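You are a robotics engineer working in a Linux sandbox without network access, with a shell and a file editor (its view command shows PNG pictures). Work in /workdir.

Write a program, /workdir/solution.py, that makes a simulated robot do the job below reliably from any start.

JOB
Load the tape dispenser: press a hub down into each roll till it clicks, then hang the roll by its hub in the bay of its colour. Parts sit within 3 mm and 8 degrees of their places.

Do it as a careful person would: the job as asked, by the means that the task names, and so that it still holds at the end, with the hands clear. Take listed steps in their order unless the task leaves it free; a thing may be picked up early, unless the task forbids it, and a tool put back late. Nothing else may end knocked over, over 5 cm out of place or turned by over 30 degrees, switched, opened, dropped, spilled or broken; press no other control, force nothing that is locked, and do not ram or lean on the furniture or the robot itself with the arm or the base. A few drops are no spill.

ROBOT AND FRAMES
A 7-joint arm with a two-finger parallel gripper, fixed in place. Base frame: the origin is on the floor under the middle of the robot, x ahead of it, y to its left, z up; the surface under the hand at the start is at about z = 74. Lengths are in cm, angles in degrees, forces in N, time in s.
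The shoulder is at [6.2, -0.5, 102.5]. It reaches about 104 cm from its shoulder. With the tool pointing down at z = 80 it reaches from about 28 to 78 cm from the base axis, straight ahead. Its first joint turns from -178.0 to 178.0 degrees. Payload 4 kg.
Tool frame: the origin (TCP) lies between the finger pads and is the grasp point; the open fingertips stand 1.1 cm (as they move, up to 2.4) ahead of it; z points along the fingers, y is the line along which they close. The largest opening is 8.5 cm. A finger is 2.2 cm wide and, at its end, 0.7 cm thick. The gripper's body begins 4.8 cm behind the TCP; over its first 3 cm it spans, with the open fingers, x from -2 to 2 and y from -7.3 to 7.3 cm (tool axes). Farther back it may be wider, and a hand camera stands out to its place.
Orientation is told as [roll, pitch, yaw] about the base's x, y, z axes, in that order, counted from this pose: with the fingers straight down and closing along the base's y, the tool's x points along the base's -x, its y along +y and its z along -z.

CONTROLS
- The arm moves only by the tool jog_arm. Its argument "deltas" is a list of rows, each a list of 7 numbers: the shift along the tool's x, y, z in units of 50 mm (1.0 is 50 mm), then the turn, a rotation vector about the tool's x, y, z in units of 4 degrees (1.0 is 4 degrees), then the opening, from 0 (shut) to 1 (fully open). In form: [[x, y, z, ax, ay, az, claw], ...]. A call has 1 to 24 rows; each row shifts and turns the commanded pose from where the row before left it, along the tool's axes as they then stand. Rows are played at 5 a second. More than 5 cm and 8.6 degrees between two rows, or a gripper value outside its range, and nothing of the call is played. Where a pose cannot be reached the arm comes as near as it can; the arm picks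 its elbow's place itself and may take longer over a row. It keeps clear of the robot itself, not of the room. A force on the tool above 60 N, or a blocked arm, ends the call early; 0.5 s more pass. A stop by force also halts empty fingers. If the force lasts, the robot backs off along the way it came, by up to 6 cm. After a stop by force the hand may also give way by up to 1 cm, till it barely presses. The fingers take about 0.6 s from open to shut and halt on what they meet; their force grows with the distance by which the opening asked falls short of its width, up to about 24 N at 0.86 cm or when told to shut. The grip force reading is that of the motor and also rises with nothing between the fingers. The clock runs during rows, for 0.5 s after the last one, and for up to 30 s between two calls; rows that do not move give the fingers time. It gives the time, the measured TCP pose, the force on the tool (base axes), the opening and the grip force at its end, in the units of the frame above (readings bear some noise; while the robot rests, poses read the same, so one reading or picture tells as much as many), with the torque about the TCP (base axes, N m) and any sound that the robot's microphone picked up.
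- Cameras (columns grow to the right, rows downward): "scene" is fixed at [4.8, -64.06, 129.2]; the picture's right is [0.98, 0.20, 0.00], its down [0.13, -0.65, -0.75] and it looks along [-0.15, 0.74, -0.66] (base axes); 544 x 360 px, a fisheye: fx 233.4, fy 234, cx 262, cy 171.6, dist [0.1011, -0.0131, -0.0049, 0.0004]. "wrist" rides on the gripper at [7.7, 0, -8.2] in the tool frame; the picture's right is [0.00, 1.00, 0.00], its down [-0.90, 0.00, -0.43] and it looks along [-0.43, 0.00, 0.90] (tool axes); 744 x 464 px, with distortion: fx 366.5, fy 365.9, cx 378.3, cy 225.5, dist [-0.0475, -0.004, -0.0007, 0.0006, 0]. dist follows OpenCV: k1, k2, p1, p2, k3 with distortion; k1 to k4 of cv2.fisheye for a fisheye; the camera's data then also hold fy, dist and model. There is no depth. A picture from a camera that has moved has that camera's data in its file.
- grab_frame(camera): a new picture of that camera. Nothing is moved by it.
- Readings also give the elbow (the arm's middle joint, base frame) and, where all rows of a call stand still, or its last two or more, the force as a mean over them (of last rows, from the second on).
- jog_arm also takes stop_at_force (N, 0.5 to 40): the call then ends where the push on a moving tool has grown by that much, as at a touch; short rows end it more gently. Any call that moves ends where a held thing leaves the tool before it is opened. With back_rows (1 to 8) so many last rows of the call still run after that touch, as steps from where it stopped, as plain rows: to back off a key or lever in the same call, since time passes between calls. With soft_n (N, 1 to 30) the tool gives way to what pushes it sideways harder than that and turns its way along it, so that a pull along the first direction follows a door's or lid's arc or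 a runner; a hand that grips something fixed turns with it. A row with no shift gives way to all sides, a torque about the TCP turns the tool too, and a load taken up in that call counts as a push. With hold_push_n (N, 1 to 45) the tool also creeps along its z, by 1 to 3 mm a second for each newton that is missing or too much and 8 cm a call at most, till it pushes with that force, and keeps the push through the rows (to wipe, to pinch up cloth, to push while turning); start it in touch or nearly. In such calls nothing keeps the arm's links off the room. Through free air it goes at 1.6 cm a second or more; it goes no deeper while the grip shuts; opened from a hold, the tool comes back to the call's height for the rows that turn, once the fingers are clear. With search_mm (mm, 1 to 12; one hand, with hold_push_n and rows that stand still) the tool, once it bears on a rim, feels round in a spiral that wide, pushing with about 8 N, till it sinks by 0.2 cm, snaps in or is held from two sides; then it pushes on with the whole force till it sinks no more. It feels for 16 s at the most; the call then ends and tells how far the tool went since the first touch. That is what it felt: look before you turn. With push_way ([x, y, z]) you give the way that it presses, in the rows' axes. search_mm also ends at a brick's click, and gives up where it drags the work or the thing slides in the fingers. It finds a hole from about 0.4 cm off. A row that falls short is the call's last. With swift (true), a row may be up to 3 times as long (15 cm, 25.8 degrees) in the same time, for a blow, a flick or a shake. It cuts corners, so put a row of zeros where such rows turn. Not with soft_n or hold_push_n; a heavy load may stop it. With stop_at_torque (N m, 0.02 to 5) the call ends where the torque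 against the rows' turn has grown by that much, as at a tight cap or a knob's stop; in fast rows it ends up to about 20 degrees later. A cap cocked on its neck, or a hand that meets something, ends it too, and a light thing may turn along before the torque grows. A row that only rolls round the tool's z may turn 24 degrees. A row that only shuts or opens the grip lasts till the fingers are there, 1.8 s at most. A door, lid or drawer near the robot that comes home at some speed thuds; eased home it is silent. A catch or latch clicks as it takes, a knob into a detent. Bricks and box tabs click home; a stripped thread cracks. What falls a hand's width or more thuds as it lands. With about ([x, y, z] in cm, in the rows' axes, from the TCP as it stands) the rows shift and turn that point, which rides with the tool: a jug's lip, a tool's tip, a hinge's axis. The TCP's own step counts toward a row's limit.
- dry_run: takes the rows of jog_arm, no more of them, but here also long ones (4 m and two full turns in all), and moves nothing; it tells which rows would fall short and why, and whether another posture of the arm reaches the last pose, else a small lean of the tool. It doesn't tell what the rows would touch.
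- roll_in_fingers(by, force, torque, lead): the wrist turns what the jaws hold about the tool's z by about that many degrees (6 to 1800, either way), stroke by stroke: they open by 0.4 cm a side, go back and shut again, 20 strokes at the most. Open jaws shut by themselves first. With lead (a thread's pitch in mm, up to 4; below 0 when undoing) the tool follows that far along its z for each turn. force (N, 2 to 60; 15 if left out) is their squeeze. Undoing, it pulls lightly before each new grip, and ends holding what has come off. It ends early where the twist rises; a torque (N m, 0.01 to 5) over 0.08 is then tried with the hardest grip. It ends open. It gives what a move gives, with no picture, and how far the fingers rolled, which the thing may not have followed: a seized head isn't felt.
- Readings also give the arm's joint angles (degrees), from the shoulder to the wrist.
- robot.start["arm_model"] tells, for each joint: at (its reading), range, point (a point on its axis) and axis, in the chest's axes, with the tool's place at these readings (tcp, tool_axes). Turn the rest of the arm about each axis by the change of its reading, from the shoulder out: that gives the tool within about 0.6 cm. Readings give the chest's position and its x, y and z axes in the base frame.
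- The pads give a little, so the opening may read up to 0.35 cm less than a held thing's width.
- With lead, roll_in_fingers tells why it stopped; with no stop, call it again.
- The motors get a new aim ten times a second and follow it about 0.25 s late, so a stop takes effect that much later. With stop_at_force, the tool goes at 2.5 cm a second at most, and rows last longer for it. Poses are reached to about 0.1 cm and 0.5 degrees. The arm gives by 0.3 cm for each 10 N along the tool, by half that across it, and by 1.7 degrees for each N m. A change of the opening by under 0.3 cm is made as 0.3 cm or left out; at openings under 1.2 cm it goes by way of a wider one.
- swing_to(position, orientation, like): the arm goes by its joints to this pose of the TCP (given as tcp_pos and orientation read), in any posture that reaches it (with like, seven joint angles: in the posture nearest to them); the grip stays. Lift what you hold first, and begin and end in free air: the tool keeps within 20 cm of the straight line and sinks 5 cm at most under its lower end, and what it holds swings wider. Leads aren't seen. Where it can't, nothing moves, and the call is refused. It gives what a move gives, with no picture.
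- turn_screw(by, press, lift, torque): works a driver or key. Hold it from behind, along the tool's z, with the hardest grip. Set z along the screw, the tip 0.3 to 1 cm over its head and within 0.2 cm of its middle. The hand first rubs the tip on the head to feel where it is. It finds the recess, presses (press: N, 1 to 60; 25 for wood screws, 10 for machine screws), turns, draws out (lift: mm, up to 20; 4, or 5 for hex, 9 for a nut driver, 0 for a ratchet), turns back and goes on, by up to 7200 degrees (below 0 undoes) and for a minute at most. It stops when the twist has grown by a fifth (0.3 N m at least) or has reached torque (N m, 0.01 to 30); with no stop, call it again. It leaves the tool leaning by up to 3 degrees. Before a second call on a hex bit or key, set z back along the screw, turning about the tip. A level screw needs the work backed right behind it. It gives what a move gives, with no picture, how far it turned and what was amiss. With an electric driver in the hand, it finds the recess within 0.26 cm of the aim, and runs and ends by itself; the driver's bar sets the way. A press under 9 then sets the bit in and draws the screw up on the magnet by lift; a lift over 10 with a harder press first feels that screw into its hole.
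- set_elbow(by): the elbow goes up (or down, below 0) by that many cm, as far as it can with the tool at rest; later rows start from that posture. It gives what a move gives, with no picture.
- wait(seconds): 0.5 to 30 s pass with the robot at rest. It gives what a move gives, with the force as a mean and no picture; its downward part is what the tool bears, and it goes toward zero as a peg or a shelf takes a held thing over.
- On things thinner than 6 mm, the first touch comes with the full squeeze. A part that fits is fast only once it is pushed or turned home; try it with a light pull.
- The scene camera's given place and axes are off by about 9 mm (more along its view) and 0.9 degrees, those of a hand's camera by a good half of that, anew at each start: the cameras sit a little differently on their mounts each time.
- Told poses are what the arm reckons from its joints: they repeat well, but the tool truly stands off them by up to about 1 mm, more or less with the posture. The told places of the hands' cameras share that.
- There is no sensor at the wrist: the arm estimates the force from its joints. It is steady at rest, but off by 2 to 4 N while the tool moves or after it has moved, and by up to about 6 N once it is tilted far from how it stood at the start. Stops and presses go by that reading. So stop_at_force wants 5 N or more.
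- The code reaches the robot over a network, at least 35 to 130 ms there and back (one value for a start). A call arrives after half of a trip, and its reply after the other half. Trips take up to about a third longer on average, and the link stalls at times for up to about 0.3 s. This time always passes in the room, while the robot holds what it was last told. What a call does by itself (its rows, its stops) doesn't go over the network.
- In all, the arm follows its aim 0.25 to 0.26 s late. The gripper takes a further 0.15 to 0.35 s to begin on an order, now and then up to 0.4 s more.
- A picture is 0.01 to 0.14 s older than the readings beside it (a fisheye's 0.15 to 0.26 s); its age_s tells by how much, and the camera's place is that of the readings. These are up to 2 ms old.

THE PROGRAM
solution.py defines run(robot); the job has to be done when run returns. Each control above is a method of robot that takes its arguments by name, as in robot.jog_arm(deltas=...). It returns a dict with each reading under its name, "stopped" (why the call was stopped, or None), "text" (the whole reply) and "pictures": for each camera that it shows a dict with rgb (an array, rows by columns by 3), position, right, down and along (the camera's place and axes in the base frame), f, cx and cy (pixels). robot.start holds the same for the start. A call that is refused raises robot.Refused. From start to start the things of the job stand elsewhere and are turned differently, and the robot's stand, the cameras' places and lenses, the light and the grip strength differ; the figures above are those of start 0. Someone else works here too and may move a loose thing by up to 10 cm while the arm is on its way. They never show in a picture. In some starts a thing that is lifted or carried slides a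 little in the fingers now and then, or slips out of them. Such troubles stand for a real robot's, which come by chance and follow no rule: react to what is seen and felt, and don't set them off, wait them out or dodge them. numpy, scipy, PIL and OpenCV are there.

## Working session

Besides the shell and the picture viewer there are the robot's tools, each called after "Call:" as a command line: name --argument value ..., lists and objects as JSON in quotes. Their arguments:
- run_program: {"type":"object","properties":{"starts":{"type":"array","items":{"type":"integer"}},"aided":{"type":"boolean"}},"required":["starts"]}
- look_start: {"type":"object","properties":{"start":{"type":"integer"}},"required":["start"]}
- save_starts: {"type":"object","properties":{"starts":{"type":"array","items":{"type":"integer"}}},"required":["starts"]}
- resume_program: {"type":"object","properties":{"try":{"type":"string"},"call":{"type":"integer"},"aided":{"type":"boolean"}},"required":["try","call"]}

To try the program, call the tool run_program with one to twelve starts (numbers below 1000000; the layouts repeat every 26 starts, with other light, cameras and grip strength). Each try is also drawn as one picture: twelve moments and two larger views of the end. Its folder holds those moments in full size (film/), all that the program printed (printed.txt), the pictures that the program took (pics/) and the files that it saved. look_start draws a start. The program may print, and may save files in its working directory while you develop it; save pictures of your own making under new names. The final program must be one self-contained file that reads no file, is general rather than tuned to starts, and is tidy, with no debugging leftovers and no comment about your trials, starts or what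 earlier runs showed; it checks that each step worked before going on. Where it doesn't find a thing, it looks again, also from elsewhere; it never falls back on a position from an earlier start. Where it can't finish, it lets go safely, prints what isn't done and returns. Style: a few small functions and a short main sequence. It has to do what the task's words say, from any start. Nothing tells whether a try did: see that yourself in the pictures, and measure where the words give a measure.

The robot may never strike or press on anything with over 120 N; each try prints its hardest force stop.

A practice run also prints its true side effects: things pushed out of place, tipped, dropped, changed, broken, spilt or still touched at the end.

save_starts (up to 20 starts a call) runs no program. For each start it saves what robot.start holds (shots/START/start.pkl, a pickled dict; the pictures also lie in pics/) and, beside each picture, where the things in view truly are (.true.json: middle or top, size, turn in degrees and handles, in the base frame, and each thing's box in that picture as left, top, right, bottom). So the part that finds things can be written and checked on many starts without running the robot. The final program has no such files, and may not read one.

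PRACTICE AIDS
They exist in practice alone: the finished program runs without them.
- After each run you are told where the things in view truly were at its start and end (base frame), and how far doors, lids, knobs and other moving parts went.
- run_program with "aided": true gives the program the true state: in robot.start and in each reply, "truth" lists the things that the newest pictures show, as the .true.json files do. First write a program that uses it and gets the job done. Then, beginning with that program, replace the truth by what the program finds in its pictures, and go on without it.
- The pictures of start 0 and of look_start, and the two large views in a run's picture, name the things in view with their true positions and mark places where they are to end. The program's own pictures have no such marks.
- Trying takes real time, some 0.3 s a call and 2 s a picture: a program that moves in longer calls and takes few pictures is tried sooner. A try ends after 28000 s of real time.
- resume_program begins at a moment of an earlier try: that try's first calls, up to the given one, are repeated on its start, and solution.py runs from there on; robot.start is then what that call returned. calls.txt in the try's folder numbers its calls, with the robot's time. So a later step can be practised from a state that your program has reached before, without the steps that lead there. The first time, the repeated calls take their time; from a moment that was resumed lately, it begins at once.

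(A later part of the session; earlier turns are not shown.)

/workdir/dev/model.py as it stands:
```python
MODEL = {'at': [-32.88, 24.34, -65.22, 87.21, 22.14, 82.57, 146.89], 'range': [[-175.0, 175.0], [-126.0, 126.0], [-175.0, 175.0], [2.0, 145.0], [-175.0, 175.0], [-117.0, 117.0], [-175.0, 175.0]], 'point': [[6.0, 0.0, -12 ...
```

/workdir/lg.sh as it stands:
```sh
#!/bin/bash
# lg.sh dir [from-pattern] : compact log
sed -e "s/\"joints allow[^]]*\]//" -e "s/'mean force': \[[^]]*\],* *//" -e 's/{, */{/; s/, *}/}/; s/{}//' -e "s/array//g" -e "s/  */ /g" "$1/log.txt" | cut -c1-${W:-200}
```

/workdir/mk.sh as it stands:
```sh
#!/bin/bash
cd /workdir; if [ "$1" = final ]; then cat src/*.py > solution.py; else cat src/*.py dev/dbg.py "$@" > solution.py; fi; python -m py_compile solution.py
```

Call:
run_program --starts '[159,160,161,162,163,164,165,166,167,168,169,170]' --aided true

```text
start 159: the program ran to its end; ended at 827 s after 353 calls; force stops 0; side effects: none; picture: runs/024_start159/film.png
truly, at the start (base frame, cm): tape dispenser middle [63.4, 7.6, 77.1], turned -90.0 degrees; cream tape roll middle [65.0, 34.7, 77.1], turned -90.0 degrees; red tape roll middle [55.8, 34.8, 77.1], turned -90.0 degrees; blue tape roll middle [64.9, 25.5, 77.1], turned -90.0 degrees; green tape roll middle [55.7, 25.6, 77.1], turned -90.0 degrees; tape hub middle [47.8, -9.9, 75.9], turned -177.0 degrees; tape hub middle [51.1, -18.9, 75.9], turned 155.0 degrees; tape hub middle [58.8, -6.7, 76.2], turned 140.0 degrees; tape hub middle [62.4, -26.5, 75.3], turned 149.0 degrees; roll block middle [60.3, 30.1, 75.4], turned -90.0 degrees
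truly, at the end (base frame, cm): tape dispenser middle [63.4, 7.6, 77.1], turned -90.0 degrees; cream tape roll middle [65.2, 15.8, 78.8], turned 0.0 degrees; red tape roll middle [65.2, 10.2, 78.8], turned 180.0 degrees; blue tape roll middle [65.1, 4.9, 78.8], turned 180.0 degrees; green tape roll middle [65.1, -0.5, 78.8], turned 0.0 degrees; tape hub middle [65.2, 15.8, 78.8], turned 180.0 degrees; tape hub middle [65.1, 4.9, 78.8], turned 180.0 degrees; tape hub middle [65.1, -0.5, 78.8], turned 180.0 degrees; tape hub middle [65.2, 10.2, 78.8], turned 180.0 degrees; hub block middle [60.1, -14.4, 75.3], turned -90.0 degrees; green craft board middle [68.2, 7.6, 74.3], turned -90.0 degrees; dispenser leaflet middle [85.8, 7.5, 87.9], turned -90.0 degrees; sticky pad middle [56.9, -53.7, 76.2], turned -90.0 degrees
All four rolls hang in their bays.

start 160: the program ran to its end; ended at 671 s after 289 calls; force stops 0; side effects: none; picture: runs/024_start160/film.png
truly, at the start (base frame, cm): tape dispenser middle [72.6, 3.0, 77.1], turned -91.0 degrees; cream tape roll middle [74.4, 30.1, 77.1], turned -91.0 degrees; red tape roll middle [65.2, 30.2, 77.1], turned -91.0 degrees; blue tape roll middle [74.2, 20.9, 77.1], turned -91.0 degrees; green tape roll middle [65.1, 21.0, 77.1], turned -91.0 degrees; tape hub middle [65.8, -15.6, 77.2], turned -91.0 degrees; tape hub middle [64.8, -30.0, 75.3], turned -159.0 degrees; tape hub middle [79.4, -20.2, 75.9], turned -114.0 degrees; tape hub middle [72.3, -22.3, 77.2], turned -91.0 degrees; hub block middle [69.0, -18.9, 75.3], turned -91.0 degrees; green craft board middle [77.4, 2.9, 74.3], turned -91.0 degrees
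truly, at the end (base frame, cm): tape dispenser middle [72.6, 3.0, 77.1], turned -91.0 degrees; cream tape roll middle [74.5, 11.0, 78.8], turned 179.0 degrees; red tape roll middle [74.4, 5.6, 78.8], turned 179.0 degrees; blue tape roll middle [74.3, 0.3, 78.8], turned -1.0 degrees; green tape roll middle [74.2, -5.1, 78.8], turned 179.0 degrees; tape hub middle [74.5, 11.0, 78.8], turned 179.0 degrees; tape hub middle [74.2, -5.1, 78.8], turned 179.0 degrees; tape hub middle [74.3, 0.3, 78.8], turned 179.0 degrees; tape hub middle [74.4, 5.6, 78.8], turned -1.0 degrees; hub block middle [69.0, -18.9, 75.3], turned -91.0 degrees; green craft board middle [77.4, 2.9, 74.3], turned -91.0 degrees; dispenser leaflet middle [94.9, 2.6, 87.9], turned -91.0 degrees
All four rolls hang in their bays.

start 161: the program ran to its end; ended at 843 s after 329 calls; force stops 0; side effects: none; picture: runs/024_start161/film.png
truly, at the start (base frame, cm): tape dispenser middle [66.7, 16.0, 77.1], turned 44.0 degrees; cream tape roll middle [72.3, 41.9, 77.1], turned -96.0 degrees; red tape roll middle [63.1, 42.8, 77.1], turned -96.0 degrees; blue tape roll middle [71.3, 32.7, 77.1], turned -96.0 degrees; green tape roll middle [62.2, 33.7, 77.1], turned -96.0 degrees; tape hub middle [59.7, -2.8, 77.2], turned -96.0 degrees; tape hub middle [55.8, -22.5, 75.4], turned -165.0 degrees; tape hub middle [72.0, -1.0, 75.9], turned 18.0 degrees; tape hub middle [70.5, -15.8, 75.9], turned -134.0 degrees; hub block middle [62.6, -6.5, 75.3], turned -96.0 degrees
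truly, at the end (base frame, cm): tape dispenser middle [66.7, 16.0, 77.1], turned 44.0 degrees; cream tape roll middle [59.6, 11.6, 78.8], turned 134.0 degrees; red tape roll middle [63.5, 15.4, 78.8], turned 134.0 degrees; blue tape roll middle [67.4, 19.1, 78.8], turned 134.0 degrees; green tape roll middle [71.4, 22.9, 78.8], turned 134.0 degrees; tape hub middle [71.4, 22.9, 78.8], turned 134.0 degrees; tape hub middle [63.5, 15.4, 78.8], turned 134.0 degrees; tape hub middle [59.6, 11.6, 78.8], turned -46.0 degrees; tape hub middle [67.4, 19.1, 78.8], turned 134.0 degrees; hub block middle [62.6, -6.5, 75.3], turned -96.0 degrees; sticky pad middle [61.9, -48.7, 76.2], turned -90.0 degrees; red mini frame middle [71.9, -51.5, 74.7], turned -90.0 degrees; sticky pad middle [61.9, -54.9, 76.2], turned -90.0 degrees
All four rolls hang in their bays.

start 162: the program ran to its end; ended at 610 s after 264 calls; force stops 0; side effects: none; picture: runs/024_start162/film.png
truly, at the start (base frame, cm): tape dispenser middle [70.1, 12.6, 77.1], turned 111.0 degrees; cream tape roll middle [72.4, 40.1, 77.1], turned -90.0 degrees; red tape roll middle [63.2, 40.1, 77.1], turned -90.0 degrees; blue tape roll middle [72.5, 30.9, 77.1], turned -90.0 degrees; green tape roll middle [63.3, 30.9, 77.1], turned -90.0 degrees; tape hub middle [55.3, -8.6, 75.9], turned -160.0 degrees; tape hub middle [61.7, -28.3, 75.3], turned -44.0 degrees; tape hub middle [71.3, -5.7, 77.2], turned -90.0 degrees; tape hub middle [71.4, -12.3, 77.2], turned -90.0 degrees; roll block middle [67.8, 35.5, 75.4], turned -90.0 degrees; green craft board middle [75.9, 13.0, 74.3], turned -90.0 degrees
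truly, at the end (base frame, cm): tape dispenser middle [70.1, 12.6, 77.1], turned 111.0 degrees; cream tape roll middle [71.4, 4.3, 78.8], turned 21.0 degrees; red tape roll middle [69.5, 9.4, 78.8], turned 21.0 degrees; blue tape roll middle [67.5, 14.3, 78.8], turned 21.0 degrees; green tape roll middle [65.4, 19.5, 78.8], turned -159.0 degrees; tape hub middle [71.4, 4.3, 78.8], turned 21.0 degrees; tape hub middle [65.4, 19.5, 78.8], turned -159.0 degrees; tape hub middle [67.5, 14.3, 78.8], turned 21.0 degrees; tape hub middle [69.5, 9.4, 78.8], turned -159.0 degrees; green craft board middle [76.0, 13.0, 74.3], turned -90.0 degrees; hub block middle [68.0, -9.0, 75.3], turned -90.0 degrees; dispenser leaflet middle [93.5, 13.1, 87.9], turned -90.0 degrees; roll block middle [67.9, 35.5, 75.4], turned -90.0 degrees
All four rolls hang in their bays.

start 163: the program ran to its end; ended at 949 s after 382 calls; force stops 0; side effects: none; picture: runs/024_start163/film.png
truly, at the start (base frame, cm): tape dispenser middle [60.8, 8.7, 77.1], turned -172.0 degrees; cream tape roll middle [64.6, 35.5, 77.1], turned -92.0 degrees; red tape roll middle [55.4, 35.9, 77.1], turned -92.0 degrees; blue tape roll middle [64.2, 26.4, 77.1], turned -92.0 degrees; green tape roll middle [55.0, 26.7, 77.1], turned -92.0 degrees; tape hub middle [49.0, -9.7, 75.9], turned 166.0 degrees; tape hub middle [46.5, -28.6, 75.3], turned -171.0 degrees; tape hub middle [65.8, -12.1, 76.0], turned 43.0 degrees; tape hub middle [65.4, -18.3, 76.3], turned 0.0 degrees; roll block middle [59.8, 31.1, 75.4], turned -92.0 degrees; green craft board middle [66.9, 8.3, 74.3], turned -92.0 degrees
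truly, at the end (base frame, cm): tape dispenser middle [60.8, 8.7, 77.1], turned -172.0 degrees; cream tape roll middle [69.0, 8.2, 78.8], turned 98.0 degrees; red tape roll middle [63.8, 7.4, 78.8], turned 98.0 degrees; blue tape roll middle [58.4, 6.5, 78.8], turned 98.0 degrees; green tape roll middle [53.1, 5.9, 78.8], turned -82.0 degrees; tape hub middle [69.0, 8.2, 78.8], turned 98.0 degrees; tape hub middle [58.4, 6.5, 78.8], turned 98.0 degrees; tape hub middle [53.1, 5.9, 78.8], turned -82.0 degrees; tape hub middle [63.8, 7.4, 78.8], turned 98.0 degrees; hub block middle [58.1, -13.3, 75.3], turned -92.0 degrees; dispenser leaflet middle [84.5, 7.6, 87.9], turned -92.0 degrees; green craft board middle [66.9, 8.3, 74.3], turned -92.0 degrees; sticky pad middle [56.9, -53.7, 76.2], turned -90.0 degrees
Looking again: the thing is not in the fingers.
All four rolls hang in their bays.

start 164: the program ran to its end; ended at 629 s after 269 calls; force stops 0; side effects: none; picture: runs/024_start164/film.png
truly, at the start (base frame, cm): tape dispenser middle [63.8, 10.0, 77.1], turned -94.0 degrees; cream tape roll middle [67.1, 37.0, 77.1], turned -94.0 degrees; red tape roll middle [58.0, 37.6, 77.1], turned -94.0 degrees; blue tape roll middle [66.5, 27.8, 77.1], turned -94.0 degrees; green tape roll middle [57.3, 28.4, 77.1], turned -94.0 degrees; tape hub middle [46.5, -5.4, 75.9], turned -6.0 degrees; tape hub middle [46.4, -11.0, 75.9], turned -53.0 degrees; tape hub middle [62.6, -8.6, 77.2], turned -94.0 degrees; tape hub middle [62.1, -15.2, 77.2], turned -94.0 degrees; roll block middle [62.2, 32.7, 75.4], turned -94.0 degrees; green craft board middle [68.6, 9.7, 74.3], turned -94.0 degrees
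truly, at the end (base frame, cm): tape dispenser middle [63.8, 10.0, 77.1], turned -94.0 degrees; cream tape roll middle [66.2, 18.0, 78.8], turned 176.0 degrees; red tape roll middle [65.8, 12.7, 78.8], turned 176.0 degrees; blue tape roll middle [65.4, 7.2, 78.8], turned 176.0 degrees; green tape roll middle [65.0, 1.8, 78.8], turned 176.0 degrees; tape hub middle [65.0, 1.8, 78.8], turned 176.0 degrees; tape hub middle [65.4, 7.2, 78.8], turned 176.0 degrees; tape hub middle [66.2, 18.0, 78.8], turned 176.0 degrees; tape hub middle [65.8, 12.7, 78.8], turned -4.0 degrees; hub block middle [59.1, -11.7, 75.3], turned -94.0 degrees; dispenser leaflet middle [86.1, 8.4, 87.9], turned -94.0 degrees; green craft board middle [68.6, 9.7, 74.3], turned -94.0 degrees; sticky pad middle [56.9, -53.7, 76.2], turned -90.0 degrees
All four rolls hang in their bays.

start 165: the program ran to its end; ended at 850 s after 343 calls; force stops 0; side effects: none; picture: runs/024_start165/film.png
truly, at the start (base frame, cm): tape dispenser middle [62.9, 4.8, 77.1], turned 32.0 degrees; cream tape roll middle [66.5, 33.3, 77.1], turned -83.0 degrees; red tape roll middle [57.3, 32.2, 77.1], turned -83.0 degrees; blue tape roll middle [67.6, 24.2, 77.1], turned -83.0 degrees; green tape roll middle [58.5, 23.0, 77.1], turned -83.0 degrees; tape hub middle [52.5, -12.2, 75.9], turned 170.0 degrees; tape hub middle [55.2, -23.8, 75.9], turned 145.0 degrees; tape hub middle [69.3, -7.7, 75.9], turned 113.0 degrees; tape hub middle [68.6, -27.4, 75.3], turned -128.0 degrees; green craft board middle [73.1, 6.8, 74.3], turned -83.0 degrees; hub block middle [67.9, -16.0, 75.3], turned -83.0 degrees; roll block middle [62.5, 28.2, 75.4], turned -83.0 degrees; dispenser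 leaflet middle [90.6, 8.9, 87.9], turned -83.0 degrees
truly, at the end (base frame, cm): tape dispenser middle [62.9, 4.8, 77.1], turned 32.0 degrees; cream tape roll middle [55.0, 2.0, 78.8], turned -57.0 degrees; red tape roll middle [59.6, 4.9, 78.8], turned -58.0 degrees; blue tape roll middle [64.2, 7.7, 78.8], turned -58.0 degrees; green tape roll middle [68.8, 10.6, 78.8], turned -58.0 degrees; tape hub middle [55.0, 2.0, 78.8], turned -57.0 degrees; tape hub middle [64.2, 7.7, 78.8], turned 122.0 degrees; tape hub middle [59.6, 4.9, 78.8], turned 122.0 degrees; tape hub middle [68.8, 10.6, 78.8], turned 122.0 degrees; hub block middle [67.9, -16.0, 75.3], turned -83.0 degrees; green craft board middle [73.1, 6.8, 74.3], turned -83.0 degrees; sticky pad middle [61.9, -53.7, 76.2], turned -90.0 degrees; dispenser leaflet middle [90.6, 8.9, 87.9], turned -83.0 degrees
All four rolls hang in their bays.

start 166: the program ran to its end; ended at 912 s after 364 calls; force stops 0; side effects: none; picture: runs/024_start166/film.png
truly, at the start (base frame, cm): tape dispenser middle [64.0, 11.9, 77.1], turned 22.0 degrees; cream tape roll middle [71.6, 42.9, 77.1], turned -94.0 degrees; red tape roll middle [62.4, 43.5, 77.1], turned -94.0 degrees; blue tape roll middle [70.9, 33.7, 77.1], turned -94.0 degrees; green tape roll middle [61.8, 34.3, 77.1], turned -94.0 degrees; tape hub middle [53.2, -3.5, 75.9], turned -175.0 degrees; tape hub middle [61.0, -13.9, 75.9], turned -65.0 degrees; tape hub middle [67.2, -2.7, 77.2], turned -94.0 degrees; tape hub middle [70.2, -15.9, 75.7], turned -62.0 degrees
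truly, at the end (base frame, cm): tape dispenser middle [64.0, 11.9, 77.1], turned 22.0 degrees; cream tape roll middle [55.8, 10.6, 78.8], turned -68.0 degrees; red tape roll middle [60.8, 12.5, 78.8], turned -68.0 degrees; blue tape roll middle [65.8, 14.5, 78.8], turned 111.0 degrees; green tape roll middle [71.0, 16.6, 78.8], turned 112.0 degrees; tape hub middle [55.8, 10.6, 78.8], turned 112.0 degrees; tape hub middle [65.8, 14.5, 78.8], turned -69.0 degrees; tape hub middle [71.0, 16.6, 78.8], turned -68.0 degrees; tape hub middle [60.8, 12.5, 78.8], turned 112.0 degrees; hub block middle [63.7, -5.8, 75.3], turned -94.0 degrees; sticky pad middle [61.9, -48.7, 76.2], turned -90.0 degrees; red mini frame middle [71.9, -51.5, 74.7], turned -90.0 degrees; sticky pad middle [61.9, -54.9, 76.2], turned -90.0 degrees
All four rolls hang in their bays.

start 167: the program ran to its end; ended at 643 s after 273 calls; force stops 0; side effects: none; picture: runs/024_start167/film.png
truly, at the start (base frame, cm): tape dispenser middle [60.2, 13.2, 77.1], turned -90.0 degrees; cream tape roll middle [61.4, 40.3, 77.1], turned -90.0 degrees; red tape roll middle [52.2, 40.2, 77.1], turned -90.0 degrees; blue tape roll middle [61.4, 31.1, 77.1], turned -90.0 degrees; green tape roll middle [52.2, 31.0, 77.1], turned -90.0 degrees; tape hub middle [53.8, -5.6, 77.2], turned -90.0 degrees; tape hub middle [56.4, -21.5, 75.3], turned -101.0 degrees; tape hub middle [68.8, -2.7, 75.9], turned 24.0 degrees; tape hub middle [65.6, -12.5, 75.9], turned 69.0 degrees; roll block middle [56.8, 35.6, 75.4], turned -90.0 degrees
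truly, at the end (base frame, cm): tape dispenser middle [60.2, 13.2, 77.1], turned -90.0 degrees; cream tape roll middle [61.9, 21.4, 78.8], turned 0.0 degrees; red tape roll middle [62.0, 15.8, 78.8], turned -179.0 degrees; blue tape roll middle [62.0, 10.4, 78.8], turned -180.0 degrees; green tape roll middle [62.1, 5.1, 78.8], turned -180.0 degrees; tape hub middle [61.9, 21.4, 78.8], turned -180.0 degrees; tape hub middle [62.1, 5.1, 78.8], turned 0.0 degrees; tape hub middle [62.0, 10.4, 78.8], turned -180.0 degrees; tape hub middle [62.0, 15.8, 78.8], turned 0.0 degrees; hub block middle [57.2, -8.8, 75.3], turned -90.0 degrees; sticky pad middle [56.9, -43.7, 76.2], turned -90.0 degrees; red mini frame middle [66.9, -46.5, 74.7], turned -90.0 degrees; sticky pad middle [56.9, -49.9, 76.2], turned -90.0 degrees; green mini frame middle [77.9, -46.5, 74.7], turned -90.0 degrees; pad rest middle [56.9, -53.0, 75.0], turned -90.0 degrees; dispenser leaflet middle [82.6, 13.4, 87.9], turned -90.0 degrees
All four rolls hang in their bays.

start 168: the program ran to its end; ended at 939 s after 398 calls; force stops 0; side effects: none; picture: runs/024_start168/film.png
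truly, at the start (base frame, cm): tape dispenser middle [64.6, 3.5, 77.1], turned -177.0 degrees; cream tape roll middle [66.5, 27.3, 77.1], turned -84.0 degrees; red tape roll middle [57.3, 26.4, 77.1], turned -84.0 degrees; blue tape roll middle [67.4, 18.2, 77.1], turned -84.0 degrees; green tape roll middle [58.2, 17.2, 77.1], turned -84.0 degrees; tape hub middle [58.9, -20.5, 75.9], turned 4.0 degrees; tape hub middle [66.2, -30.3, 75.9], turned -32.0 degrees; tape hub middle [76.2, -21.9, 75.9], turned -46.0 degrees; tape hub middle [74.2, -31.8, 75.3], turned -131.0 degrees; roll block middle [62.4, 22.3, 75.4], turned -84.0 degrees
truly, at the end (base frame, cm): tape dispenser middle [64.6, 3.5, 77.1], turned -177.0 degrees; cream tape roll middle [72.7, 2.1, 78.8], turned 93.0 degrees; red tape roll middle [67.4, 1.9, 78.8], turned -87.0 degrees; blue tape roll middle [62.0, 1.6, 78.8], turned 93.0 degrees; green tape roll middle [56.5, 1.3, 78.8], turned 93.0 degrees; tape hub middle [67.4, 1.9, 78.8], turned -87.0 degrees; tape hub middle [56.5, 1.3, 78.8], turned 93.0 degrees; tape hub middle [72.7, 2.1, 78.8], turned 93.0 degrees; tape hub middle [62.0, 1.6, 78.8], turned -87.0 degrees; hub block middle [66.9, -22.0, 75.3], turned -84.0 degrees; green craft board middle [72.6, 0.7, 74.3], turned -84.0 degrees; dispenser leaflet middle [90.1, 2.5, 87.9], turned -84.0 degrees
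Looking again: the thing is not in the fingers.
All four rolls hang in their bays.

start 169: the program ran to its end; ended at 795 s after 331 calls; force stops 0; side effects: none; picture: runs/024_start169/film.png
truly, at the start (base frame, cm): tape dispenser middle [70.1, -3.7, 77.1], turned 107.0 degrees; cream tape roll middle [71.3, 25.4, 77.1], turned -87.0 degrees; red tape roll middle [62.1, 24.9, 77.1], turned -87.0 degrees; blue tape roll middle [71.7, 16.2, 77.1], turned -87.0 degrees; green tape roll middle [62.6, 15.7, 77.1], turned -87.0 degrees; tape hub middle [65.7, -20.8, 77.2], turned -87.0 degrees; tape hub middle [64.2, -31.8, 76.2], turned -37.0 degrees; tape hub middle [79.7, -24.4, 75.9], turned 169.0 degrees; tape hub middle [71.8, -31.2, 76.2], turned -51.0 degrees; hub block middle [69.2, -23.9, 75.3], turned -87.0 degrees
truly, at the end (base frame, cm): tape dispenser middle [70.1, -3.7, 77.1], turned 107.0 degrees; cream tape roll middle [70.8, -11.9, 78.8], turned 17.0 degrees; red tape roll middle [69.2, -6.7, 78.8], turned -163.0 degrees; blue tape roll middle [67.6, -1.6, 78.8], turned 17.0 degrees; green tape roll middle [66.0, 3.6, 78.8], turned 17.0 degrees; tape hub middle [67.6, -1.6, 78.8], turned -163.0 degrees; tape hub middle [70.8, -11.9, 78.8], turned -163.0 degrees; tape hub middle [66.0, 3.6, 78.8], turned -163.0 degrees; tape hub middle [69.2, -6.7, 78.8], turned -163.0 degrees; hub block middle [69.2, -23.9, 75.3], turned -87.0 degrees; green craft board middle [76.1, -1.5, 74.3], turned -87.0 degrees; dispenser leaflet middle [93.6, -0.6, 87.9], turned -87.0 degrees
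All four rolls hang in their bays.

start 170: the program ran to its end; ended at 909 s after 358 calls; force stops 0; side effects: none; picture: runs/024_start170/film.png
truly, at the start (base frame, cm): tape dispenser middle [59.7, 4.5, 77.1], turned -1.0 degrees; cream tape roll middle [65.9, 30.4, 77.1], turned -90.0 degrees; red tape roll middle [56.7, 30.5, 77.1], turned -90.0 degrees; blue tape roll middle [65.8, 21.2, 77.1], turned -90.0 degrees; green tape roll middle [56.6, 21.3, 77.1], turned -90.0 degrees; tape hub middle [52.1, -12.5, 75.9], turned 128.0 degrees; tape hub middle [52.8, -24.6, 75.9], turned -101.0 degrees; tape hub middle [64.4, -15.3, 77.2], turned -90.0 degrees; tape hub middle [70.4, -21.0, 75.9], turned 128.0 degrees; roll block middle [61.2, 25.9, 75.4], turned -90.0 degrees
truly, at the end (base frame, cm): tape dispenser middle [59.7, 4.5, 77.1], turned -1.0 degrees; cream tape roll middle [51.6, 6.4, 78.8], turned -92.0 degrees; red tape roll middle [57.1, 6.4, 78.8], turned -91.0 degrees; blue tape roll middle [62.4, 6.2, 78.8], turned -91.0 degrees; green tape roll middle [67.9, 6.1, 78.8], turned -91.0 degrees; tape hub middle [67.9, 6.1, 78.8], turned 89.0 degrees; tape hub middle [62.4, 6.2, 78.8], turned -91.0 degrees; tape hub middle [51.6, 6.4, 78.8], turned -92.0 degrees; tape hub middle [57.1, 6.4, 78.8], turned -91.0 degrees; hub block middle [61.1, -18.6, 75.3], turned -90.0 degrees; green craft board middle [69.2, 3.3, 74.3], turned -90.0 degrees; dispenser leaflet middle [86.7, 3.3, 87.9], turned -90.0 degrees; sticky pad middle [61.9, -53.7, 76.2], turned -90.0 degrees
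All four rolls hang in their bays.
```

```bash
cd /workdir && for s in 163 168; do echo == $s; W=230 ./lg.sh runs/024_start$s | grep -n -B8 -A14 SETBACK | grep -v " off " | cut -c1-230; done; cat runs/024_start163/printed.txt | tail -5
```

```text
== 163
62-[201] < lower -0.11
63-[203] #67 jog 2 [66.8, -11.95, 77.83] F [1.4, -2.0, 1.0] w 2.48 
64-[205] #68 jog 9 [66.82, -11.98, 84.93] F [1.8, -3.0, -2.6] w 2.48 
66-[205] > set_down
67-[205] > deliver
68-[205] carry [ 67. -12. 85.] [45. 21. 85.] min [ 45. -12. 85.] max [67. 21. 85.] 5 0.0s
69-[212] #71 swi 0 [58.06, 1.3, 84.91] F [-0.4, -2.0, 0.5] w 1.52 {'stopped': 'the held thing left the tool; the commanded pose is now the measured one'}
70:[212] SETBACK the thing is not in the fingers
71-[212] > back_off
72-[214] #72 jog 7 [58.22, 1.23, 91.91] F [1.8, -1.0, -0.3] w 1.52 
74-[214] > survey
75-[216] #73 jog 2 [58.23, 1.23, 91.89] F [1.7, -0.9, -0.2] w 8.52 
76-[219] look 23 #75 [-26. 18. 0. 89. -12. 54. 32.]
77-[222] look 24 #77 [ 9. 12. -3. 97. 6. 50. -15.]
78-[225] look 25 #79 [ 41. 30. -1. 72. 17. 63. -47.]
79-[227] look 26 #81 [ 39. 29. 1. 81. 29. 46. -54.]
80-[230] look 27 #83 [ 7. 16. 0. 101. 9. 27. -13.]
81-[234] look 28 #85 [-28. 22. -1. 93. -27. 35. 45.]
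82-[258] #86 jog 2 [63.86, -20.31, 103.13] F [1.2, -1.8, 1.8] w 8.52 
83-[260] look 29 #88 [-13. 22. 20. 129. -60. 17. 75.]
84-[271] look 30 #93 [-45. 27. -42. 130. 71. 19. -68.]
== 168
143-[257] held HUB view 28 seen 20/20/120 share 0.00 shift [0. 0. 0.] 0.0 ('err', ([-0.02, 0.02, -0.09]))
144-[257] > seat
145-[257] > lower_held 0.3
146-[260] #101 jog 9 12 [59.95, -6.88, 81.28] F [0.6, -1.1, 2.7] w 0.48 
148-[260] look 29 #102 [-7. 46. 0. 83. 0. 52. 7.]
149-[260] held HUB view 29 seen 6/6/120 share 0.00 shift [0. 0. 0.] 0.0 ('err', ([-1.7 , 0.03, 2.97]))
150-[261] #103 jog 1 [59.95, -6.88, 81.31] F [0.7, -1.0, 2.8] w 0.0 {'stopped': 'stopped in row 1: the held thing left the tool; the commanded pose is now the measured one'}
151:[261] SETBACK the thing is not in the fingers
152-[261] > back_off
153-[263] #104 jog 7 [59.95, -6.87, 88.32] F [-0.1, -1.5, 1.2] w 0.0 
155-[263] > survey
156-[264] #105 jog 2 [59.96, -6.87, 88.3] F [0.1, -1.6, 1.3] w 8.52 
157-[267] look 30 #107 [-30. 19. -2. 87. -11. 55. 33.]
158-[270] look 31 #109 [ 10. 13. -3. 96. 6. 51. -15.]
159-[273] look 32 #111 [ 41. 27. -1. 76. 18. 61. -48.]
160-[275] look 33 #113 [ 36. 28. 0. 83. 31. 43. -55.]
161-[278] look 34 #115 [ 8. 16. 0. 102. 11. 26. -17.]
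162-[282] look 35 #117 [-29. 20. -2. 97. -29. 33. 47.]
163-[307] #118 jog 2 [62.51, -19.04, 102.96] F [2.1, 0.0, 2.1] w 8.52 
164-[310] look 36 #120 [-33. 53. 0. 63. -6. 42. 13.]
165-[311] look 37 #122 [-25. 52. 1. 66. -2. 40. 4.]
Looking again: the thing is not in the fingers.
All four rolls hang in their bays.
```

```bash
cd /workdir && grep -h "heard" runs/024_start*/log.txt | grep -o "'heard': [^}]*" | sort | uniq -c | sort -rn | head; grep -h carry runs/024_start*/log.txt | awk '{print $NF}' | sort -n | tail -3; grep -h END runs/024_start*/log.txt
```

```text
     48 'heard': 'snap'
0.1s
0.1s
0.1s
[827] END 156.163948151
[671] END 120.184622758
[843] END 185.038376068
[610] END 89.954669773
[949] END 194.444629204
[629] END 86.764643291
[850] END 161.93583911
[912] END 230.615224363
[643] END 93.521360252
[939] END 199.924589702
[795] END 140.325911509
[909] END 222.728481125
```

```bash
cd /workdir && cat dev/drop.py; cat dev/g1.py; ls runs
```

```text
DROP = dict(left={id(HUB): 2, id(LOADED_ROLL): 1, id(ROLL): 1}, rng=None, scene=None)
_sinit = Scene.__init__
def sinit(self, arm):
    _sinit(self, arm); DROP['scene'] = self; DROP['rng'] = np.random.default_rng(int(arm.robot.start['pictures']['wrist']['rgb'].sum()) + 1)
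Scene.__init__ = sinit
_travel = Arm.travel
def travel(self, joints, relief):
    rng = DROP['rng']
    if self.held and DROP['left'][id(self.held.shape)] and rng.random() < 0.6:
        DROP['left'][id(self.held.shape)] -= 1
        w = [self.joints] + route(self, relief, joints)
        Q = np.vstack([np.linspace(a, b, 12) for a, b in zip(w, w[1:])]); T = self.forward(Q)[0][:, :3, 3]
        d = DROP['scene'].fixtures['dispenser'].centre + rng.normal(0, 3, 3)
        i = norm((T - d)[:, :2], axis=1).argmin() if rng.random() < 0.6 else rng.integers(len(Q))
        for q in [*w[1:i // 12 + 1], Q[i]]: self.swing(q)
        print('DROP', NAMES[id(self.held.shape)], T[i].round()); log('DROP', NAMES[id(self.held.shape)], T[i].round())
        self.held = None; self.fingers(min(self.opening + 1.5, 8.5)); raise Setback('injected')
    _travel(self, joints, relief)
Arm.travel = travel
exec(open('dev/t.py').read()); exec(open('dev/model.py').read())
import re, ast
np.set_printoptions(legacy='1.25', precision=2)
def surveys(d):
    L = open(d + '/log.txt').read().split('> survey')[1:]
    return [[int(n) for n in re.findall(r'look (\d+) #', part)[:6]] for part in L]
class Fake:
    start = {'arm_model': MODEL, 'gripper_width': 8.5, 'chest position': [0.01, 0, 102.47], 'chest axes': np.eye(3).tolist(), 'tcp_pos': [50,0,100], 'orientation': [0,0,0], 'joint angles': [0, 20, 0, 90, 0, 70, 0]}
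def scene_of(d, k):
    """scene with fixtures from survey k, parts from truth"""
    S = surveys(d); sc = Scene(Arm(Fake)); vs = [loadv(f'{d}/v{i:03}.pk') for i in S[k]]
    mount = pickle.load(open(sorted(glob.glob(d + '/v*.pk'))[-1], 'rb'))['mount']
    for v in vs: v.mount = mount.copy(); v.mask_hand()
    sc.calibrate = lambda *a: 0
    sc.find_fixtures(vs); sc.bays = dict(zip(TINTS, BAYS))
    return sc, vs
002_start1
004_start11
005_start11
006_start11
007_start3
008_start104
008_start105
008_start106
008_start109
008_start111
008_start114
008_start116
008_start120
008_start121
008_start125
008_start128
008_start129
009_start105
010_start121
010_start128
010_start129
011_start121
011_start128
011_start129
012_start105
012_start121
012_start128
012_start129
013_start121
014_start130
014_start131
014_start132
014_start133
014_start134
014_start135
014_start136
014_start137
015_start131
016_start130
016_start131
016_start133
016_start135
016_start137
016_start138
016_start139
016_start140
017_start130
017_start131
017_start133
017_start135
017_start137
017_start138
017_start139
017_start140
018_start138
019_start141
019_start142
019_start143
019_start144
019_start145
019_start146
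019_start147
019_start148
019_start149
019_start150
019_start151
019_start152
020_start148
021_start148
022_start148
023_start153
023_start154
023_start155
023_start156
023_start157
023_start158
024_start159
024_start160
024_start161
024_start162
024_start163
024_start164
024_start165
024_start166
024_start167
024_start168
024_start169
024_start170
```

```bash
cd /workdir && sed -i 's/left={id(HUB): 2, id(LOADED_ROLL): 1, id(ROLL): 1}/left={id(HUB): 0, id(LOADED_ROLL): 2, id(ROLL): 1}/' dev/drop.py && ./mk.sh dev/drop.py && head -3 dev/drop.py
```

```text
DROP = dict(left={id(HUB): 0, id(LOADED_ROLL): 2, id(ROLL): 1}, rng=None, scene=None)
_sinit = Scene.__init__
```

Call:
run_program --starts '[171,172,173,174,175,176,177,178]' --aided true

```text
start 171: the program ran to its end; ended at 1048 s after 441 calls; force stops 0; side effects: none; picture: runs/025_start171/film.png
truly, at the start (base frame, cm): tape dispenser middle [69.4, 14.4, 77.1], turned -83.0 degrees; cream tape roll middle [68.7, 41.8, 77.1], turned -89.0 degrees; red tape roll middle [59.5, 41.6, 77.1], turned -89.0 degrees; blue tape roll middle [68.9, 32.6, 77.1], turned -89.0 degrees; green tape roll middle [59.7, 32.4, 77.1], turned -89.0 degrees; tape hub middle [54.0, -3.4, 75.9], turned 160.0 degrees; tape hub middle [54.3, -14.8, 75.9], turned -39.0 degrees; tape hub middle [73.0, -5.1, 76.2], turned 19.0 degrees; tape hub middle [68.8, -14.9, 76.2], turned -42.0 degrees; hub block middle [65.2, -7.3, 75.3], turned -89.0 degrees; green craft board middle [72.7, 14.8, 74.3], turned -89.0 degrees
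truly, at the end (base frame, cm): tape dispenser middle [69.4, 14.4, 77.1], turned -83.0 degrees; cream tape roll middle [70.2, 22.5, 78.8], turned -173.0 degrees; red tape roll middle [70.9, 17.2, 78.8], turned -173.0 degrees; blue tape roll middle [71.5, 11.9, 78.8], turned -173.0 degrees; green tape roll middle [72.2, 6.6, 78.8], turned -172.0 degrees; tape hub middle [70.2, 22.5, 78.8], turned -173.0 degrees; tape hub middle [70.9, 17.2, 78.8], turned 7.0 degrees; tape hub middle [72.2, 6.6, 78.8], turned 7.0 degrees; tape hub middle [71.5, 11.9, 78.8], turned -173.0 degrees; hub block middle [65.2, -7.3, 75.3], turned -89.0 degrees; sticky pad middle [61.9, -48.7, 76.2], turned -90.0 degrees; red mini frame middle [71.9, -51.5, 74.7], turned -90.0 degrees; sticky pad middle [61.9, -54.9, 76.2], turned -90.0 degrees
Looking again: the thing is not in the fingers.
DROP LOADED_ROLL [65. 24. 87.]
Looking again: injected.
DROP LOADED_ROLL [69. 31. 86.]
Looking again: injected.
All four rolls hang in their bays.

start 172: the program ran to its end; ended at 892 s after 368 calls; force stops 0; side effects: none; picture: runs/025_start172/film.png
truly, at the start (base frame, cm): tape dispenser middle [66.4, 0.0, 77.1], turned -87.0 degrees; cream tape roll middle [66.4, 27.1, 77.1], turned -87.0 degrees; red tape roll middle [57.2, 26.6, 77.1], turned -87.0 degrees; blue tape roll middle [66.9, 17.9, 77.1], turned -87.0 degrees; green tape roll middle [57.7, 17.5, 77.1], turned -87.0 degrees; tape hub middle [52.1, -23.1, 75.9], turned 105.0 degrees; tape hub middle [54.0, -29.8, 75.9], turned -115.0 degrees; tape hub middle [62.8, -14.4, 76.0], turned 90.0 degrees; tape hub middle [65.2, -35.6, 75.3], turned 42.0 degrees; green craft board middle [71.2, 0.2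, 74.3], turned -87.0 degrees; roll block middle [62.0, 22.3, 75.4], turned -87.0 degrees; hub block middle [64.3, -22.2, 75.3], turned -87.0 degrees
truly, at the end (base frame, cm): tape dispenser middle [66.4, 0.0, 77.1], turned -87.0 degrees; cream tape roll middle [67.8, 8.1, 78.8], turned 3.0 degrees; red tape roll middle [68.0, 2.8, 78.8], turned 3.0 degrees; blue tape roll middle [68.2, -2.6, 78.8], turned -177.0 degrees; green tape roll middle [68.6, -8.0, 78.8], turned 3.0 degrees; tape hub middle [67.8, 8.1, 78.8], turned 3.0 degrees; tape hub middle [68.0, 2.8, 78.8], turned 3.0 degrees; tape hub middle [68.2, -2.6, 78.8], turned -177.0 degrees; tape hub middle [68.6, -8.0, 78.8], turned 3.0 degrees; hub block middle [64.3, -22.2, 75.3], turned -87.0 degrees; green craft board middle [71.2, 0.2, 74.3], turned -87.0 degrees; dispenser leaflet middle [88.7, 1.1, 87.9], turned -87.0 degrees
DROP LOADED_ROLL [67.  6. 86.]
Looking again: injected.
All four rolls hang in their bays.

start 173: the program ran to its end; ended at 831 s after 342 calls; force stops 0; side effects: none; picture: runs/025_start173/film.png
truly, at the start (base frame, cm): tape dispenser middle [64.1, 5.4, 77.1], turned -6.0 degrees; cream tape roll middle [69.6, 34.5, 77.1], turned -90.0 degrees; red tape roll middle [60.4, 34.5, 77.1], turned -90.0 degrees; blue tape roll middle [69.7, 25.3, 77.1], turned -90.0 degrees; green tape roll middle [60.5, 25.3, 77.1], turned -90.0 degrees; tape hub middle [61.9, -11.3, 77.2], turned -90.0 degrees; tape hub middle [54.2, -33.3, 75.4], turned -114.0 degrees; tape hub middle [76.9, -15.5, 75.9], turned 84.0 degrees; tape hub middle [70.3, -22.2, 76.0], turned -44.0 degrees; hub block middle [65.2, -14.6, 75.3], turned -90.0 degrees
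truly, at the end (base frame, cm): tape dispenser middle [64.1, 5.4, 77.1], turned -6.0 degrees; cream tape roll middle [56.3, 8.0, 78.8], turned -96.0 degrees; red tape roll middle [61.7, 7.4, 78.8], turned -96.0 degrees; blue tape roll middle [67.0, 6.9, 78.8], turned 84.0 degrees; green tape roll middle [72.4, 6.3, 78.8], turned -96.0 degrees; tape hub middle [67.0, 6.9, 78.8], turned -96.0 degrees; tape hub middle [72.4, 6.3, 78.8], turned -96.0 degrees; tape hub middle [61.7, 7.4, 78.8], turned -96.0 degrees; tape hub middle [56.3, 8.0, 78.8], turned -96.0 degrees; hub block middle [65.2, -14.6, 75.3], turned -90.0 degrees; green craft board middle [73.1, 7.4, 74.3], turned -90.0 degrees; dispenser leaflet middle [90.7, 7.4, 87.9], turned -90.0 degrees
DROP LOADED_ROLL [71.  6. 86.]
Looking again: injected.
DROP LOADED_ROLL [60.  8. 86.]
Looking again: injected.
All four rolls hang in their bays.

start 174: the program ran to its end; ended at 2982 s after 1009 calls; force stops 0; side effects: dispenser roll red on the floor; dispenser hub on the floor; picture: runs/025_start174/film.png
truly, at the start (base frame, cm): tape dispenser middle [65.4, 2.2, 77.1], turned 61.0 degrees; cream tape roll middle [67.0, 30.2, 77.1], turned -91.0 degrees; red tape roll middle [57.8, 30.3, 77.1], turned -91.0 degrees; blue tape roll middle [66.9, 21.0, 77.1], turned -91.0 degrees; green tape roll middle [57.7, 21.1, 77.1], turned -91.0 degrees; tape hub middle [53.8, -19.8, 75.9], turned 176.0 degrees; tape hub middle [59.7, -26.3, 76.2], turned -55.0 degrees; tape hub middle [70.4, -15.6, 75.9], turned 121.0 degrees; tape hub middle [69.7, -22.3, 76.2], turned -20.0 degrees; hub block middle [61.8, -18.9, 75.3], turned -91.0 degrees
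truly, at the end (base frame, cm): tape dispenser middle [65.4, 2.2, 77.1], turned 61.0 degrees; cream tape roll middle [59.9, -4.1, 78.8], turned -29.0 degrees; blue tape roll middle [65.2, 5.5, 78.8], turned 151.0 degrees; green tape roll middle [57.6, 21.0, 77.1], turned -90.0 degrees; tape hub middle [59.9, -4.1, 78.8], turned -29.0 degrees; tape hub middle [65.2, 5.5, 78.8], turned 151.0 degrees; tape hub middle [82.9, -20.2, 76.0], turned 25.0 degrees; dispenser leaflet middle [87.6, 2.8, 87.9], turned -91.0 degrees; green craft board middle [70.1, 3.0, 74.3], turned -91.0 degrees; hub block middle [61.8, -18.9, 75.3], turned -91.0 degrees
Looking again: the fingers did not close on the part.
DROP LOADED_ROLL [62.  8. 88.]
Looking again: injected.
Looking again: the thing is not in the fingers.
DROP LOADED_ROLL [64.  4. 87.]
Looking again: injected.
Not seen to hang in its bay at the end: red, green

start 175: the program ran to its end; ended at 1938 s after 705 calls; force stops 0; side effects: dispenser hub on the floor; dispenser roll green on the floor; picture: runs/025_start175/film.png
truly, at the start (base frame, cm): tape dispenser middle [64.2, 16.4, 77.1], turned -97.0 degrees; cream tape roll middle [62.2, 42.3, 77.1], turned -89.0 degrees; red tape roll middle [53.0, 42.2, 77.1], turned -89.0 degrees; blue tape roll middle [62.4, 33.2, 77.1], turned -89.0 degrees; green tape roll middle [53.2, 33.0, 77.1], turned -89.0 degrees; tape hub middle [55.2, -3.6, 77.2], turned -89.0 degrees; tape hub middle [51.3, -11.7, 76.2], turned -124.0 degrees; tape hub middle [68.9, -3.4, 75.9], turned -127.0 degrees; tape hub middle [60.9, -14.7, 75.9], turned -11.0 degrees; hub block middle [58.6, -6.8, 75.3], turned -89.0 degrees; green craft board middle [66.2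, 15.3, 74.3], turned -89.0 degrees
truly, at the end (base frame, cm): tape dispenser middle [64.2, 16.4, 77.1], turned -97.0 degrees; cream tape roll middle [66.9, 24.3, 78.8], turned 173.0 degrees; red tape roll middle [66.2, 18.8, 78.8], turned 173.0 degrees; blue tape roll middle [65.6, 13.5, 78.8], turned 173.0 degrees; green tape roll middle [6.1, 25.8, 2.7], turned -149.0 degrees; tape hub middle [66.2, 18.8, 78.8], turned -7.0 degrees; tape hub middle [6.1, 25.8, 2.7], turned -149.0 degrees; tape hub middle [66.9, 24.3, 78.8], turned -7.0 degrees; tape hub middle [65.6, 13.5, 78.8], turned 173.0 degrees; hub block middle [58.6, -6.8, 75.3], turned -89.0 degrees; sticky pad middle [56.9, -48.7, 76.2], turned -90.0 degrees; red mini frame middle [66.9, -51.5, 74.7], turned -90.0 degrees; green craft board middle [66.2, 15.3, 74.3], turned -89.0 degrees
DROP LOADED_ROLL [59. 19. 86.]
Looking again: injected.
DROP LOADED_ROLL [53. 41. 86.]
Looking again: injected.
Not seen to hang in its bay at the end: green

start 176: the program ran to its end; ended at 654 s after 288 calls; force stops 0; side effects: none; picture: runs/025_start176/film.png
truly, at the start (base frame, cm): tape dispenser middle [63.9, 2.1, 77.1], turned -90.0 degrees; cream tape roll middle [65.5, 29.2, 77.1], turned -90.0 degrees; red tape roll middle [56.3, 29.3, 77.1], turned -90.0 degrees; blue tape roll middle [65.5, 20.0, 77.1], turned -90.0 degrees; green tape roll middle [56.3, 20.1, 77.1], turned -90.0 degrees; tape hub middle [57.3, -16.5, 77.2], turned -90.0 degrees; tape hub middle [57.2, -23.1, 77.2], turned -90.0 degrees; tape hub middle [61.7, -11.3, 75.9], turned 127.0 degrees; tape hub middle [71.8, -19.2, 75.9], turned -67.0 degrees; hub block middle [60.5, -19.9, 75.3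], turned -90.0 degrees; green craft board middle [68.7, 2.1, 74.3], turned -90.0 degrees
truly, at the end (base frame, cm): tape dispenser middle [63.9, 2.1, 77.1], turned -90.0 degrees; cream tape roll middle [65.8, 10.2, 78.8], turned 179.0 degrees; red tape roll middle [65.8, 4.8, 78.8], turned -1.0 degrees; blue tape roll middle [65.7, -0.7, 78.8], turned 180.0 degrees; green tape roll middle [65.6, -6.1, 78.8], turned -1.0 degrees; tape hub middle [65.8, 4.8, 78.8], turned 180.0 degrees; tape hub middle [65.6, -6.1, 78.8], turned 0.0 degrees; tape hub middle [65.8, 10.2, 78.8], turned -1.0 degrees; tape hub middle [65.7, -0.7, 78.8], turned 180.0 degrees; hub block middle [60.5, -19.9, 75.3], turned -91.0 degrees; green craft board middle [68.7, 2.1, 74.3], turned -90.0 degrees; dispenser leaflet middle [86.3, 1.9, 87.9], turned -90.0 degrees
All four rolls hang in their bays.

start 177: the program ran to its end; ended at 913 s after 379 calls; force stops 0; side effects: none; picture: runs/025_start177/film.png
truly, at the start (base frame, cm): tape dispenser middle [70.5, 13.1, 77.1], turned -90.0 degrees; cream tape roll middle [71.8, 40.2, 77.1], turned -90.0 degrees; red tape roll middle [62.6, 40.2, 77.1], turned -90.0 degrees; blue tape roll middle [71.9, 31.0, 77.1], turned -90.0 degrees; green tape roll middle [62.7, 31.0, 77.1], turned -90.0 degrees; tape hub middle [60.1, -14.5, 76.2], turned -127.0 degrees; tape hub middle [59.2, -19.3, 75.3], turned 20.0 degrees; tape hub middle [69.6, -0.1, 75.9], turned 117.0 degrees; tape hub middle [71.2, -25.5, 75.3], turned -25.0 degrees; roll block middle [67.2, 35.6, 75.4], turned -90.0 degrees
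truly, at the end (base frame, cm): tape dispenser middle [70.5, 13.1, 77.1], turned -90.0 degrees; cream tape roll middle [72.3, 21.2, 78.8], turned -180.0 degrees; red tape roll middle [72.4, 15.8, 78.8], turned -180.0 degrees; blue tape roll middle [72.3, 10.3, 78.8], turned 0.0 degrees; green tape roll middle [72.3, 4.9, 78.8], turned -180.0 degrees; tape hub middle [72.4, 15.8, 78.8], turned 0.0 degrees; tape hub middle [72.3, 4.9, 78.8], turned 0.0 degrees; tape hub middle [72.3, 21.2, 78.8], turned 0.0 degrees; tape hub middle [72.3, 10.3, 78.8], turned -180.0 degrees; hub block middle [67.5, -8.9, 75.3], turned -90.0 degrees; sticky pad middle [66.9, -48.7, 76.2], turned -90.0 degrees; sticky pad middle [66.9, -54.9, 76.2], turned -90.0 degrees; red mini frame middle [76.9, -51.5, 74.7], turned -90.0 degrees
DROP LOADED_ROLL [65. 35. 86.]
Looking again: injected.
DROP LOADED_ROLL [72. 14. 88.]
Looking again: injected.
All four rolls hang in their bays.

start 178: the program ran to its end; ended at 2010 s after 907 calls; force stops 0; side effects: none; picture: runs/025_start178/film.png
truly, at the start (base frame, cm): tape dispenser middle [67.9, 6.3, 77.1], turned 167.0 degrees; cream tape roll middle [73.7, 28.9, 77.1], turned -91.0 degrees; red tape roll middle [64.5, 29.1, 77.1], turned -91.0 degrees; blue tape roll middle [73.5, 19.7, 77.1], turned -91.0 degrees; green tape roll middle [64.3, 19.9, 77.1], turned -91.0 degrees; tape hub middle [60.1, -11.4, 75.9], turned 170.0 degrees; tape hub middle [58.1, -27.1, 75.9], turned -106.0 degrees; tape hub middle [76.0, -17.4, 75.9], turned -120.0 degrees; tape hub middle [75.3, -24.8, 76.3], turned 26.0 degrees; roll block middle [69.0, 24.4, 75.4], turned -91.0 degrees; green craft board middle [76.5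, 1.7, 74.3], turned -91.0 degrees
truly, at the end (base frame, cm): tape dispenser middle [68.0, 6.3, 77.1], turned 167.0 degrees; cream tape roll middle [75.5, 2.7, 78.8], turned 77.0 degrees; red tape roll middle [71.6, 7.9, 78.4], turned -15.0 degrees; blue tape roll middle [64.9, 5.1, 79.0], turned 78.0 degrees; green tape roll middle [59.7, 6.3, 78.8], turned -103.0 degrees; tape hub middle [75.5, 2.7, 78.8], turned 77.0 degrees; tape hub middle [64.9, 5.1, 79.0], turned 90.0 degrees; tape hub middle [71.6, 7.9, 78.4], turned -24.0 degrees; tape hub middle [59.7, 6.3, 78.8], turned -103.0 degrees; roll block middle [68.9, 24.4, 75.4], turned -92.0 degrees; green craft board middle [76.5, 1.7, 74.3], turned -91.0 degrees; dispenser leaflet middle [94.1, 1.3, 87.9], turned -91.0 degrees; hub block middle [68.0, -20.1, 75.3], turned -91.0 degrees; yellow t-shirt middle [75.3, 58.0, 77.5], its own corners (two of the hem, then the upper outer ends) [[67.2, 58.5, 74.2], [74.8, 60.3, 74.1], [76.9, 48.2, 74.1], [69.2, 65.3, 74.3]], the middle of its top edge [84.4, 52.8, 74.2], 17% lying open
Looking again: the thing is not in the fingers.
DROP LOADED_ROLL [68.  9. 86.]
Looking again: injected.
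DROP LOADED_ROLL [64.  5. 87.]
Looking again: injected.
Not seen to hang in its bay at the end: red
```

```bash
cd /workdir && ./mk.sh && W=210 ./lg.sh runs/025_start174 | grep -v " off " | grep -n -E "SETBACK|survey|move w|DROP|> transfer|< transfer" | head -60
```

```text
2:[0] > survey
46:[144] survey {'roll block': ([62.4, 25.7], 0.9), 'mat': ([72.9, 3.0], 0.72), 'leaflet': ([78.3, 3.0], 0.85), 'hub block': ([61.8, -18.9], 0.95), 'dispenser': ([65.5, 2.3], 0.74)}
47:[144] survey {'cream': ([67.0, 30.2, 77.2], 0, 0.94, True), 'red': ([57.8, 30.3, 77.2], 0, 0.91, True), 'blue': ([66.9, 21.0, 77.2], 0, 0.92, True), 'green': ([57.7, 21.1, 77.2], 0, 0.9, True)}
48:[144] survey [([70.4, -15.5, 76.0], 80, 0.81), ([53.8, -19.7, 76.0], 80, 0.83), ([59.7, -26.3, 76.3], 95, 0.78), ([69.7, -22.3, 76.3], 95, 0.81)]
49:[144] > transfer
50:[144] move w0.8 merit 3.3 lean 90 [53.92 3.23 75.98]
51:[144] move w4.5 merit 1.0 lean 180 [53.92 3.23 75.98]
86:[206] < transfer 1.0
87:[206] > transfer
88:[206] move w3.1 merit 3.2 lean 50 [67.02 30.22 78.66]
89:[206] move w3.1 merit 3.1 lean 70 [57.81 30.32 78.65]
90:[206] move w3.1 merit 3.5 lean 70 [66.91 21.01 78.65]
91:[206] move w3.1 merit 2.8 lean 70 [57.72 21.11 78.66]
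126:[254] < transfer 1.0
145:[283] > transfer
146:[283] move w3.1 merit -1.5 lean 80 [57.81 30.32 78.65]
147:[283] move w3.1 merit -1.8 lean 80 [57.72 21.11 78.66]
148:[283] move w3.1 merit -0.6 lean 70 [53.92 3.23 75.98]
149:[283] move w2.6 merit -0.6 lean 80 [53.92 3.23 75.98]
150:[283] move w0.8 merit 1.9 lean 90 [53.92 3.23 75.98]
151:[283] move w4.5 merit 0.9 lean 180 [53.92 3.23 75.98]
188:[349] < transfer 1.0
189:[349] > transfer
190:[349] move w3.1 merit 4.1 lean 60 [67.02 30.22 78.66]
191:[349] move w3.1 merit 3.5 lean 60 [57.81 30.32 78.65]
192:[349] move w3.1 merit 3.2 lean 60 [57.72 21.11 78.66]
228:[396] < transfer 1.0
247:[425] > transfer
248:[425] move w3.1 merit 2.2 lean 70 [57.81 30.32 78.65]
249:[425] move w3.1 merit 2.0 lean 70 [57.72 21.11 78.66]
250:[425] move w3.1 merit 2.9 lean 90 [53.92 3.23 75.98]
251:[425] move w2.6 merit 2.4 lean 80 [53.92 3.23 75.98]
252:[425] move w0.8 merit 4.4 lean 90 [53.92 3.23 75.98]
287:[490] < transfer 1.0
288:[490] > transfer
289:[490] move w3.1 merit 3.5 lean 60 [57.81 30.32 78.65]
290:[490] move w3.1 merit 3.2 lean 60 [57.72 21.11 78.66]
325:[538] < transfer 1.0
344:[568] > transfer
345:[568] move w3.1 merit 3.6 lean 100 [53.92 3.23 75.98]
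346:[568] move w2.6 merit 2.2 lean 90 [53.92 3.23 75.98]
357:[591] SETBACK the fingers did not close on the part
360:[593] > survey
374:[659] survey {'roll block': ([62.3, 25.6], 0.94), 'mat': ([72.9, 3.0], 0.77), 'leaflet': ([78.3, 3.0], 0.85), 'hub block': ([61.9, -18.9], 0.97), 'dispenser': ([65.5, 2.2], 0.73)}
375:[659] survey {'cream': ([66.8, 30.2, 77.2], 0, 0.89, True), 'red': ([57.6, 30.2, 77.2], 0, 0.93, True), 'blue': ([66.8, 21.1, 77.2], 0, 0.94, True), 'green': ([57.7, 21.0, 77.2], 0, 0.88, True)}
376:[659] survey [([82.9, -20.2, 76.0], 80, 0.73)]
377:[659] > transfer
378:[659] < transfer 0.0
380:[659] > transfer
381:[659] move w5.6 merit 4.0 lean 50 [62.6 0.74 78.78]
395:[692] DROP LOADED_ROLL [62. 8. 88.]
397:[693] SETBACK injected
399:[693] > survey
414:[762] survey {'roll block': ([62.3, 25.6], 0.96), 'mat': ([72.9, 3.0], 0.74), 'leaflet': ([78.3, 2.9], 0.74), 'hub block': ([61.9, -18.9], 0.97), 'dispenser': ([65.5, 2.3], 0.71)}
415:[762] survey {'cream': ([66.8, 30.2, 77.2], 0, 0.89, True), 'red': ([57.6, 30.1, 77.2], 0, 0.93, False), 'blue': ([66.8, 21.1, 77.2], 0, 0.93, True), 'green': ([57.7, 21.0, 77.2], 0, 0.88, True)}
416:[762] survey [([82.9, -20.2, 76.1], 80, 0.75)]
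417:[762] > transfer
418:[762] < transfer 0.0
420:[762] > transfer
421:[762] move w5.6 merit 3.2 lean -40 [65.2 5.48 78.78]
```

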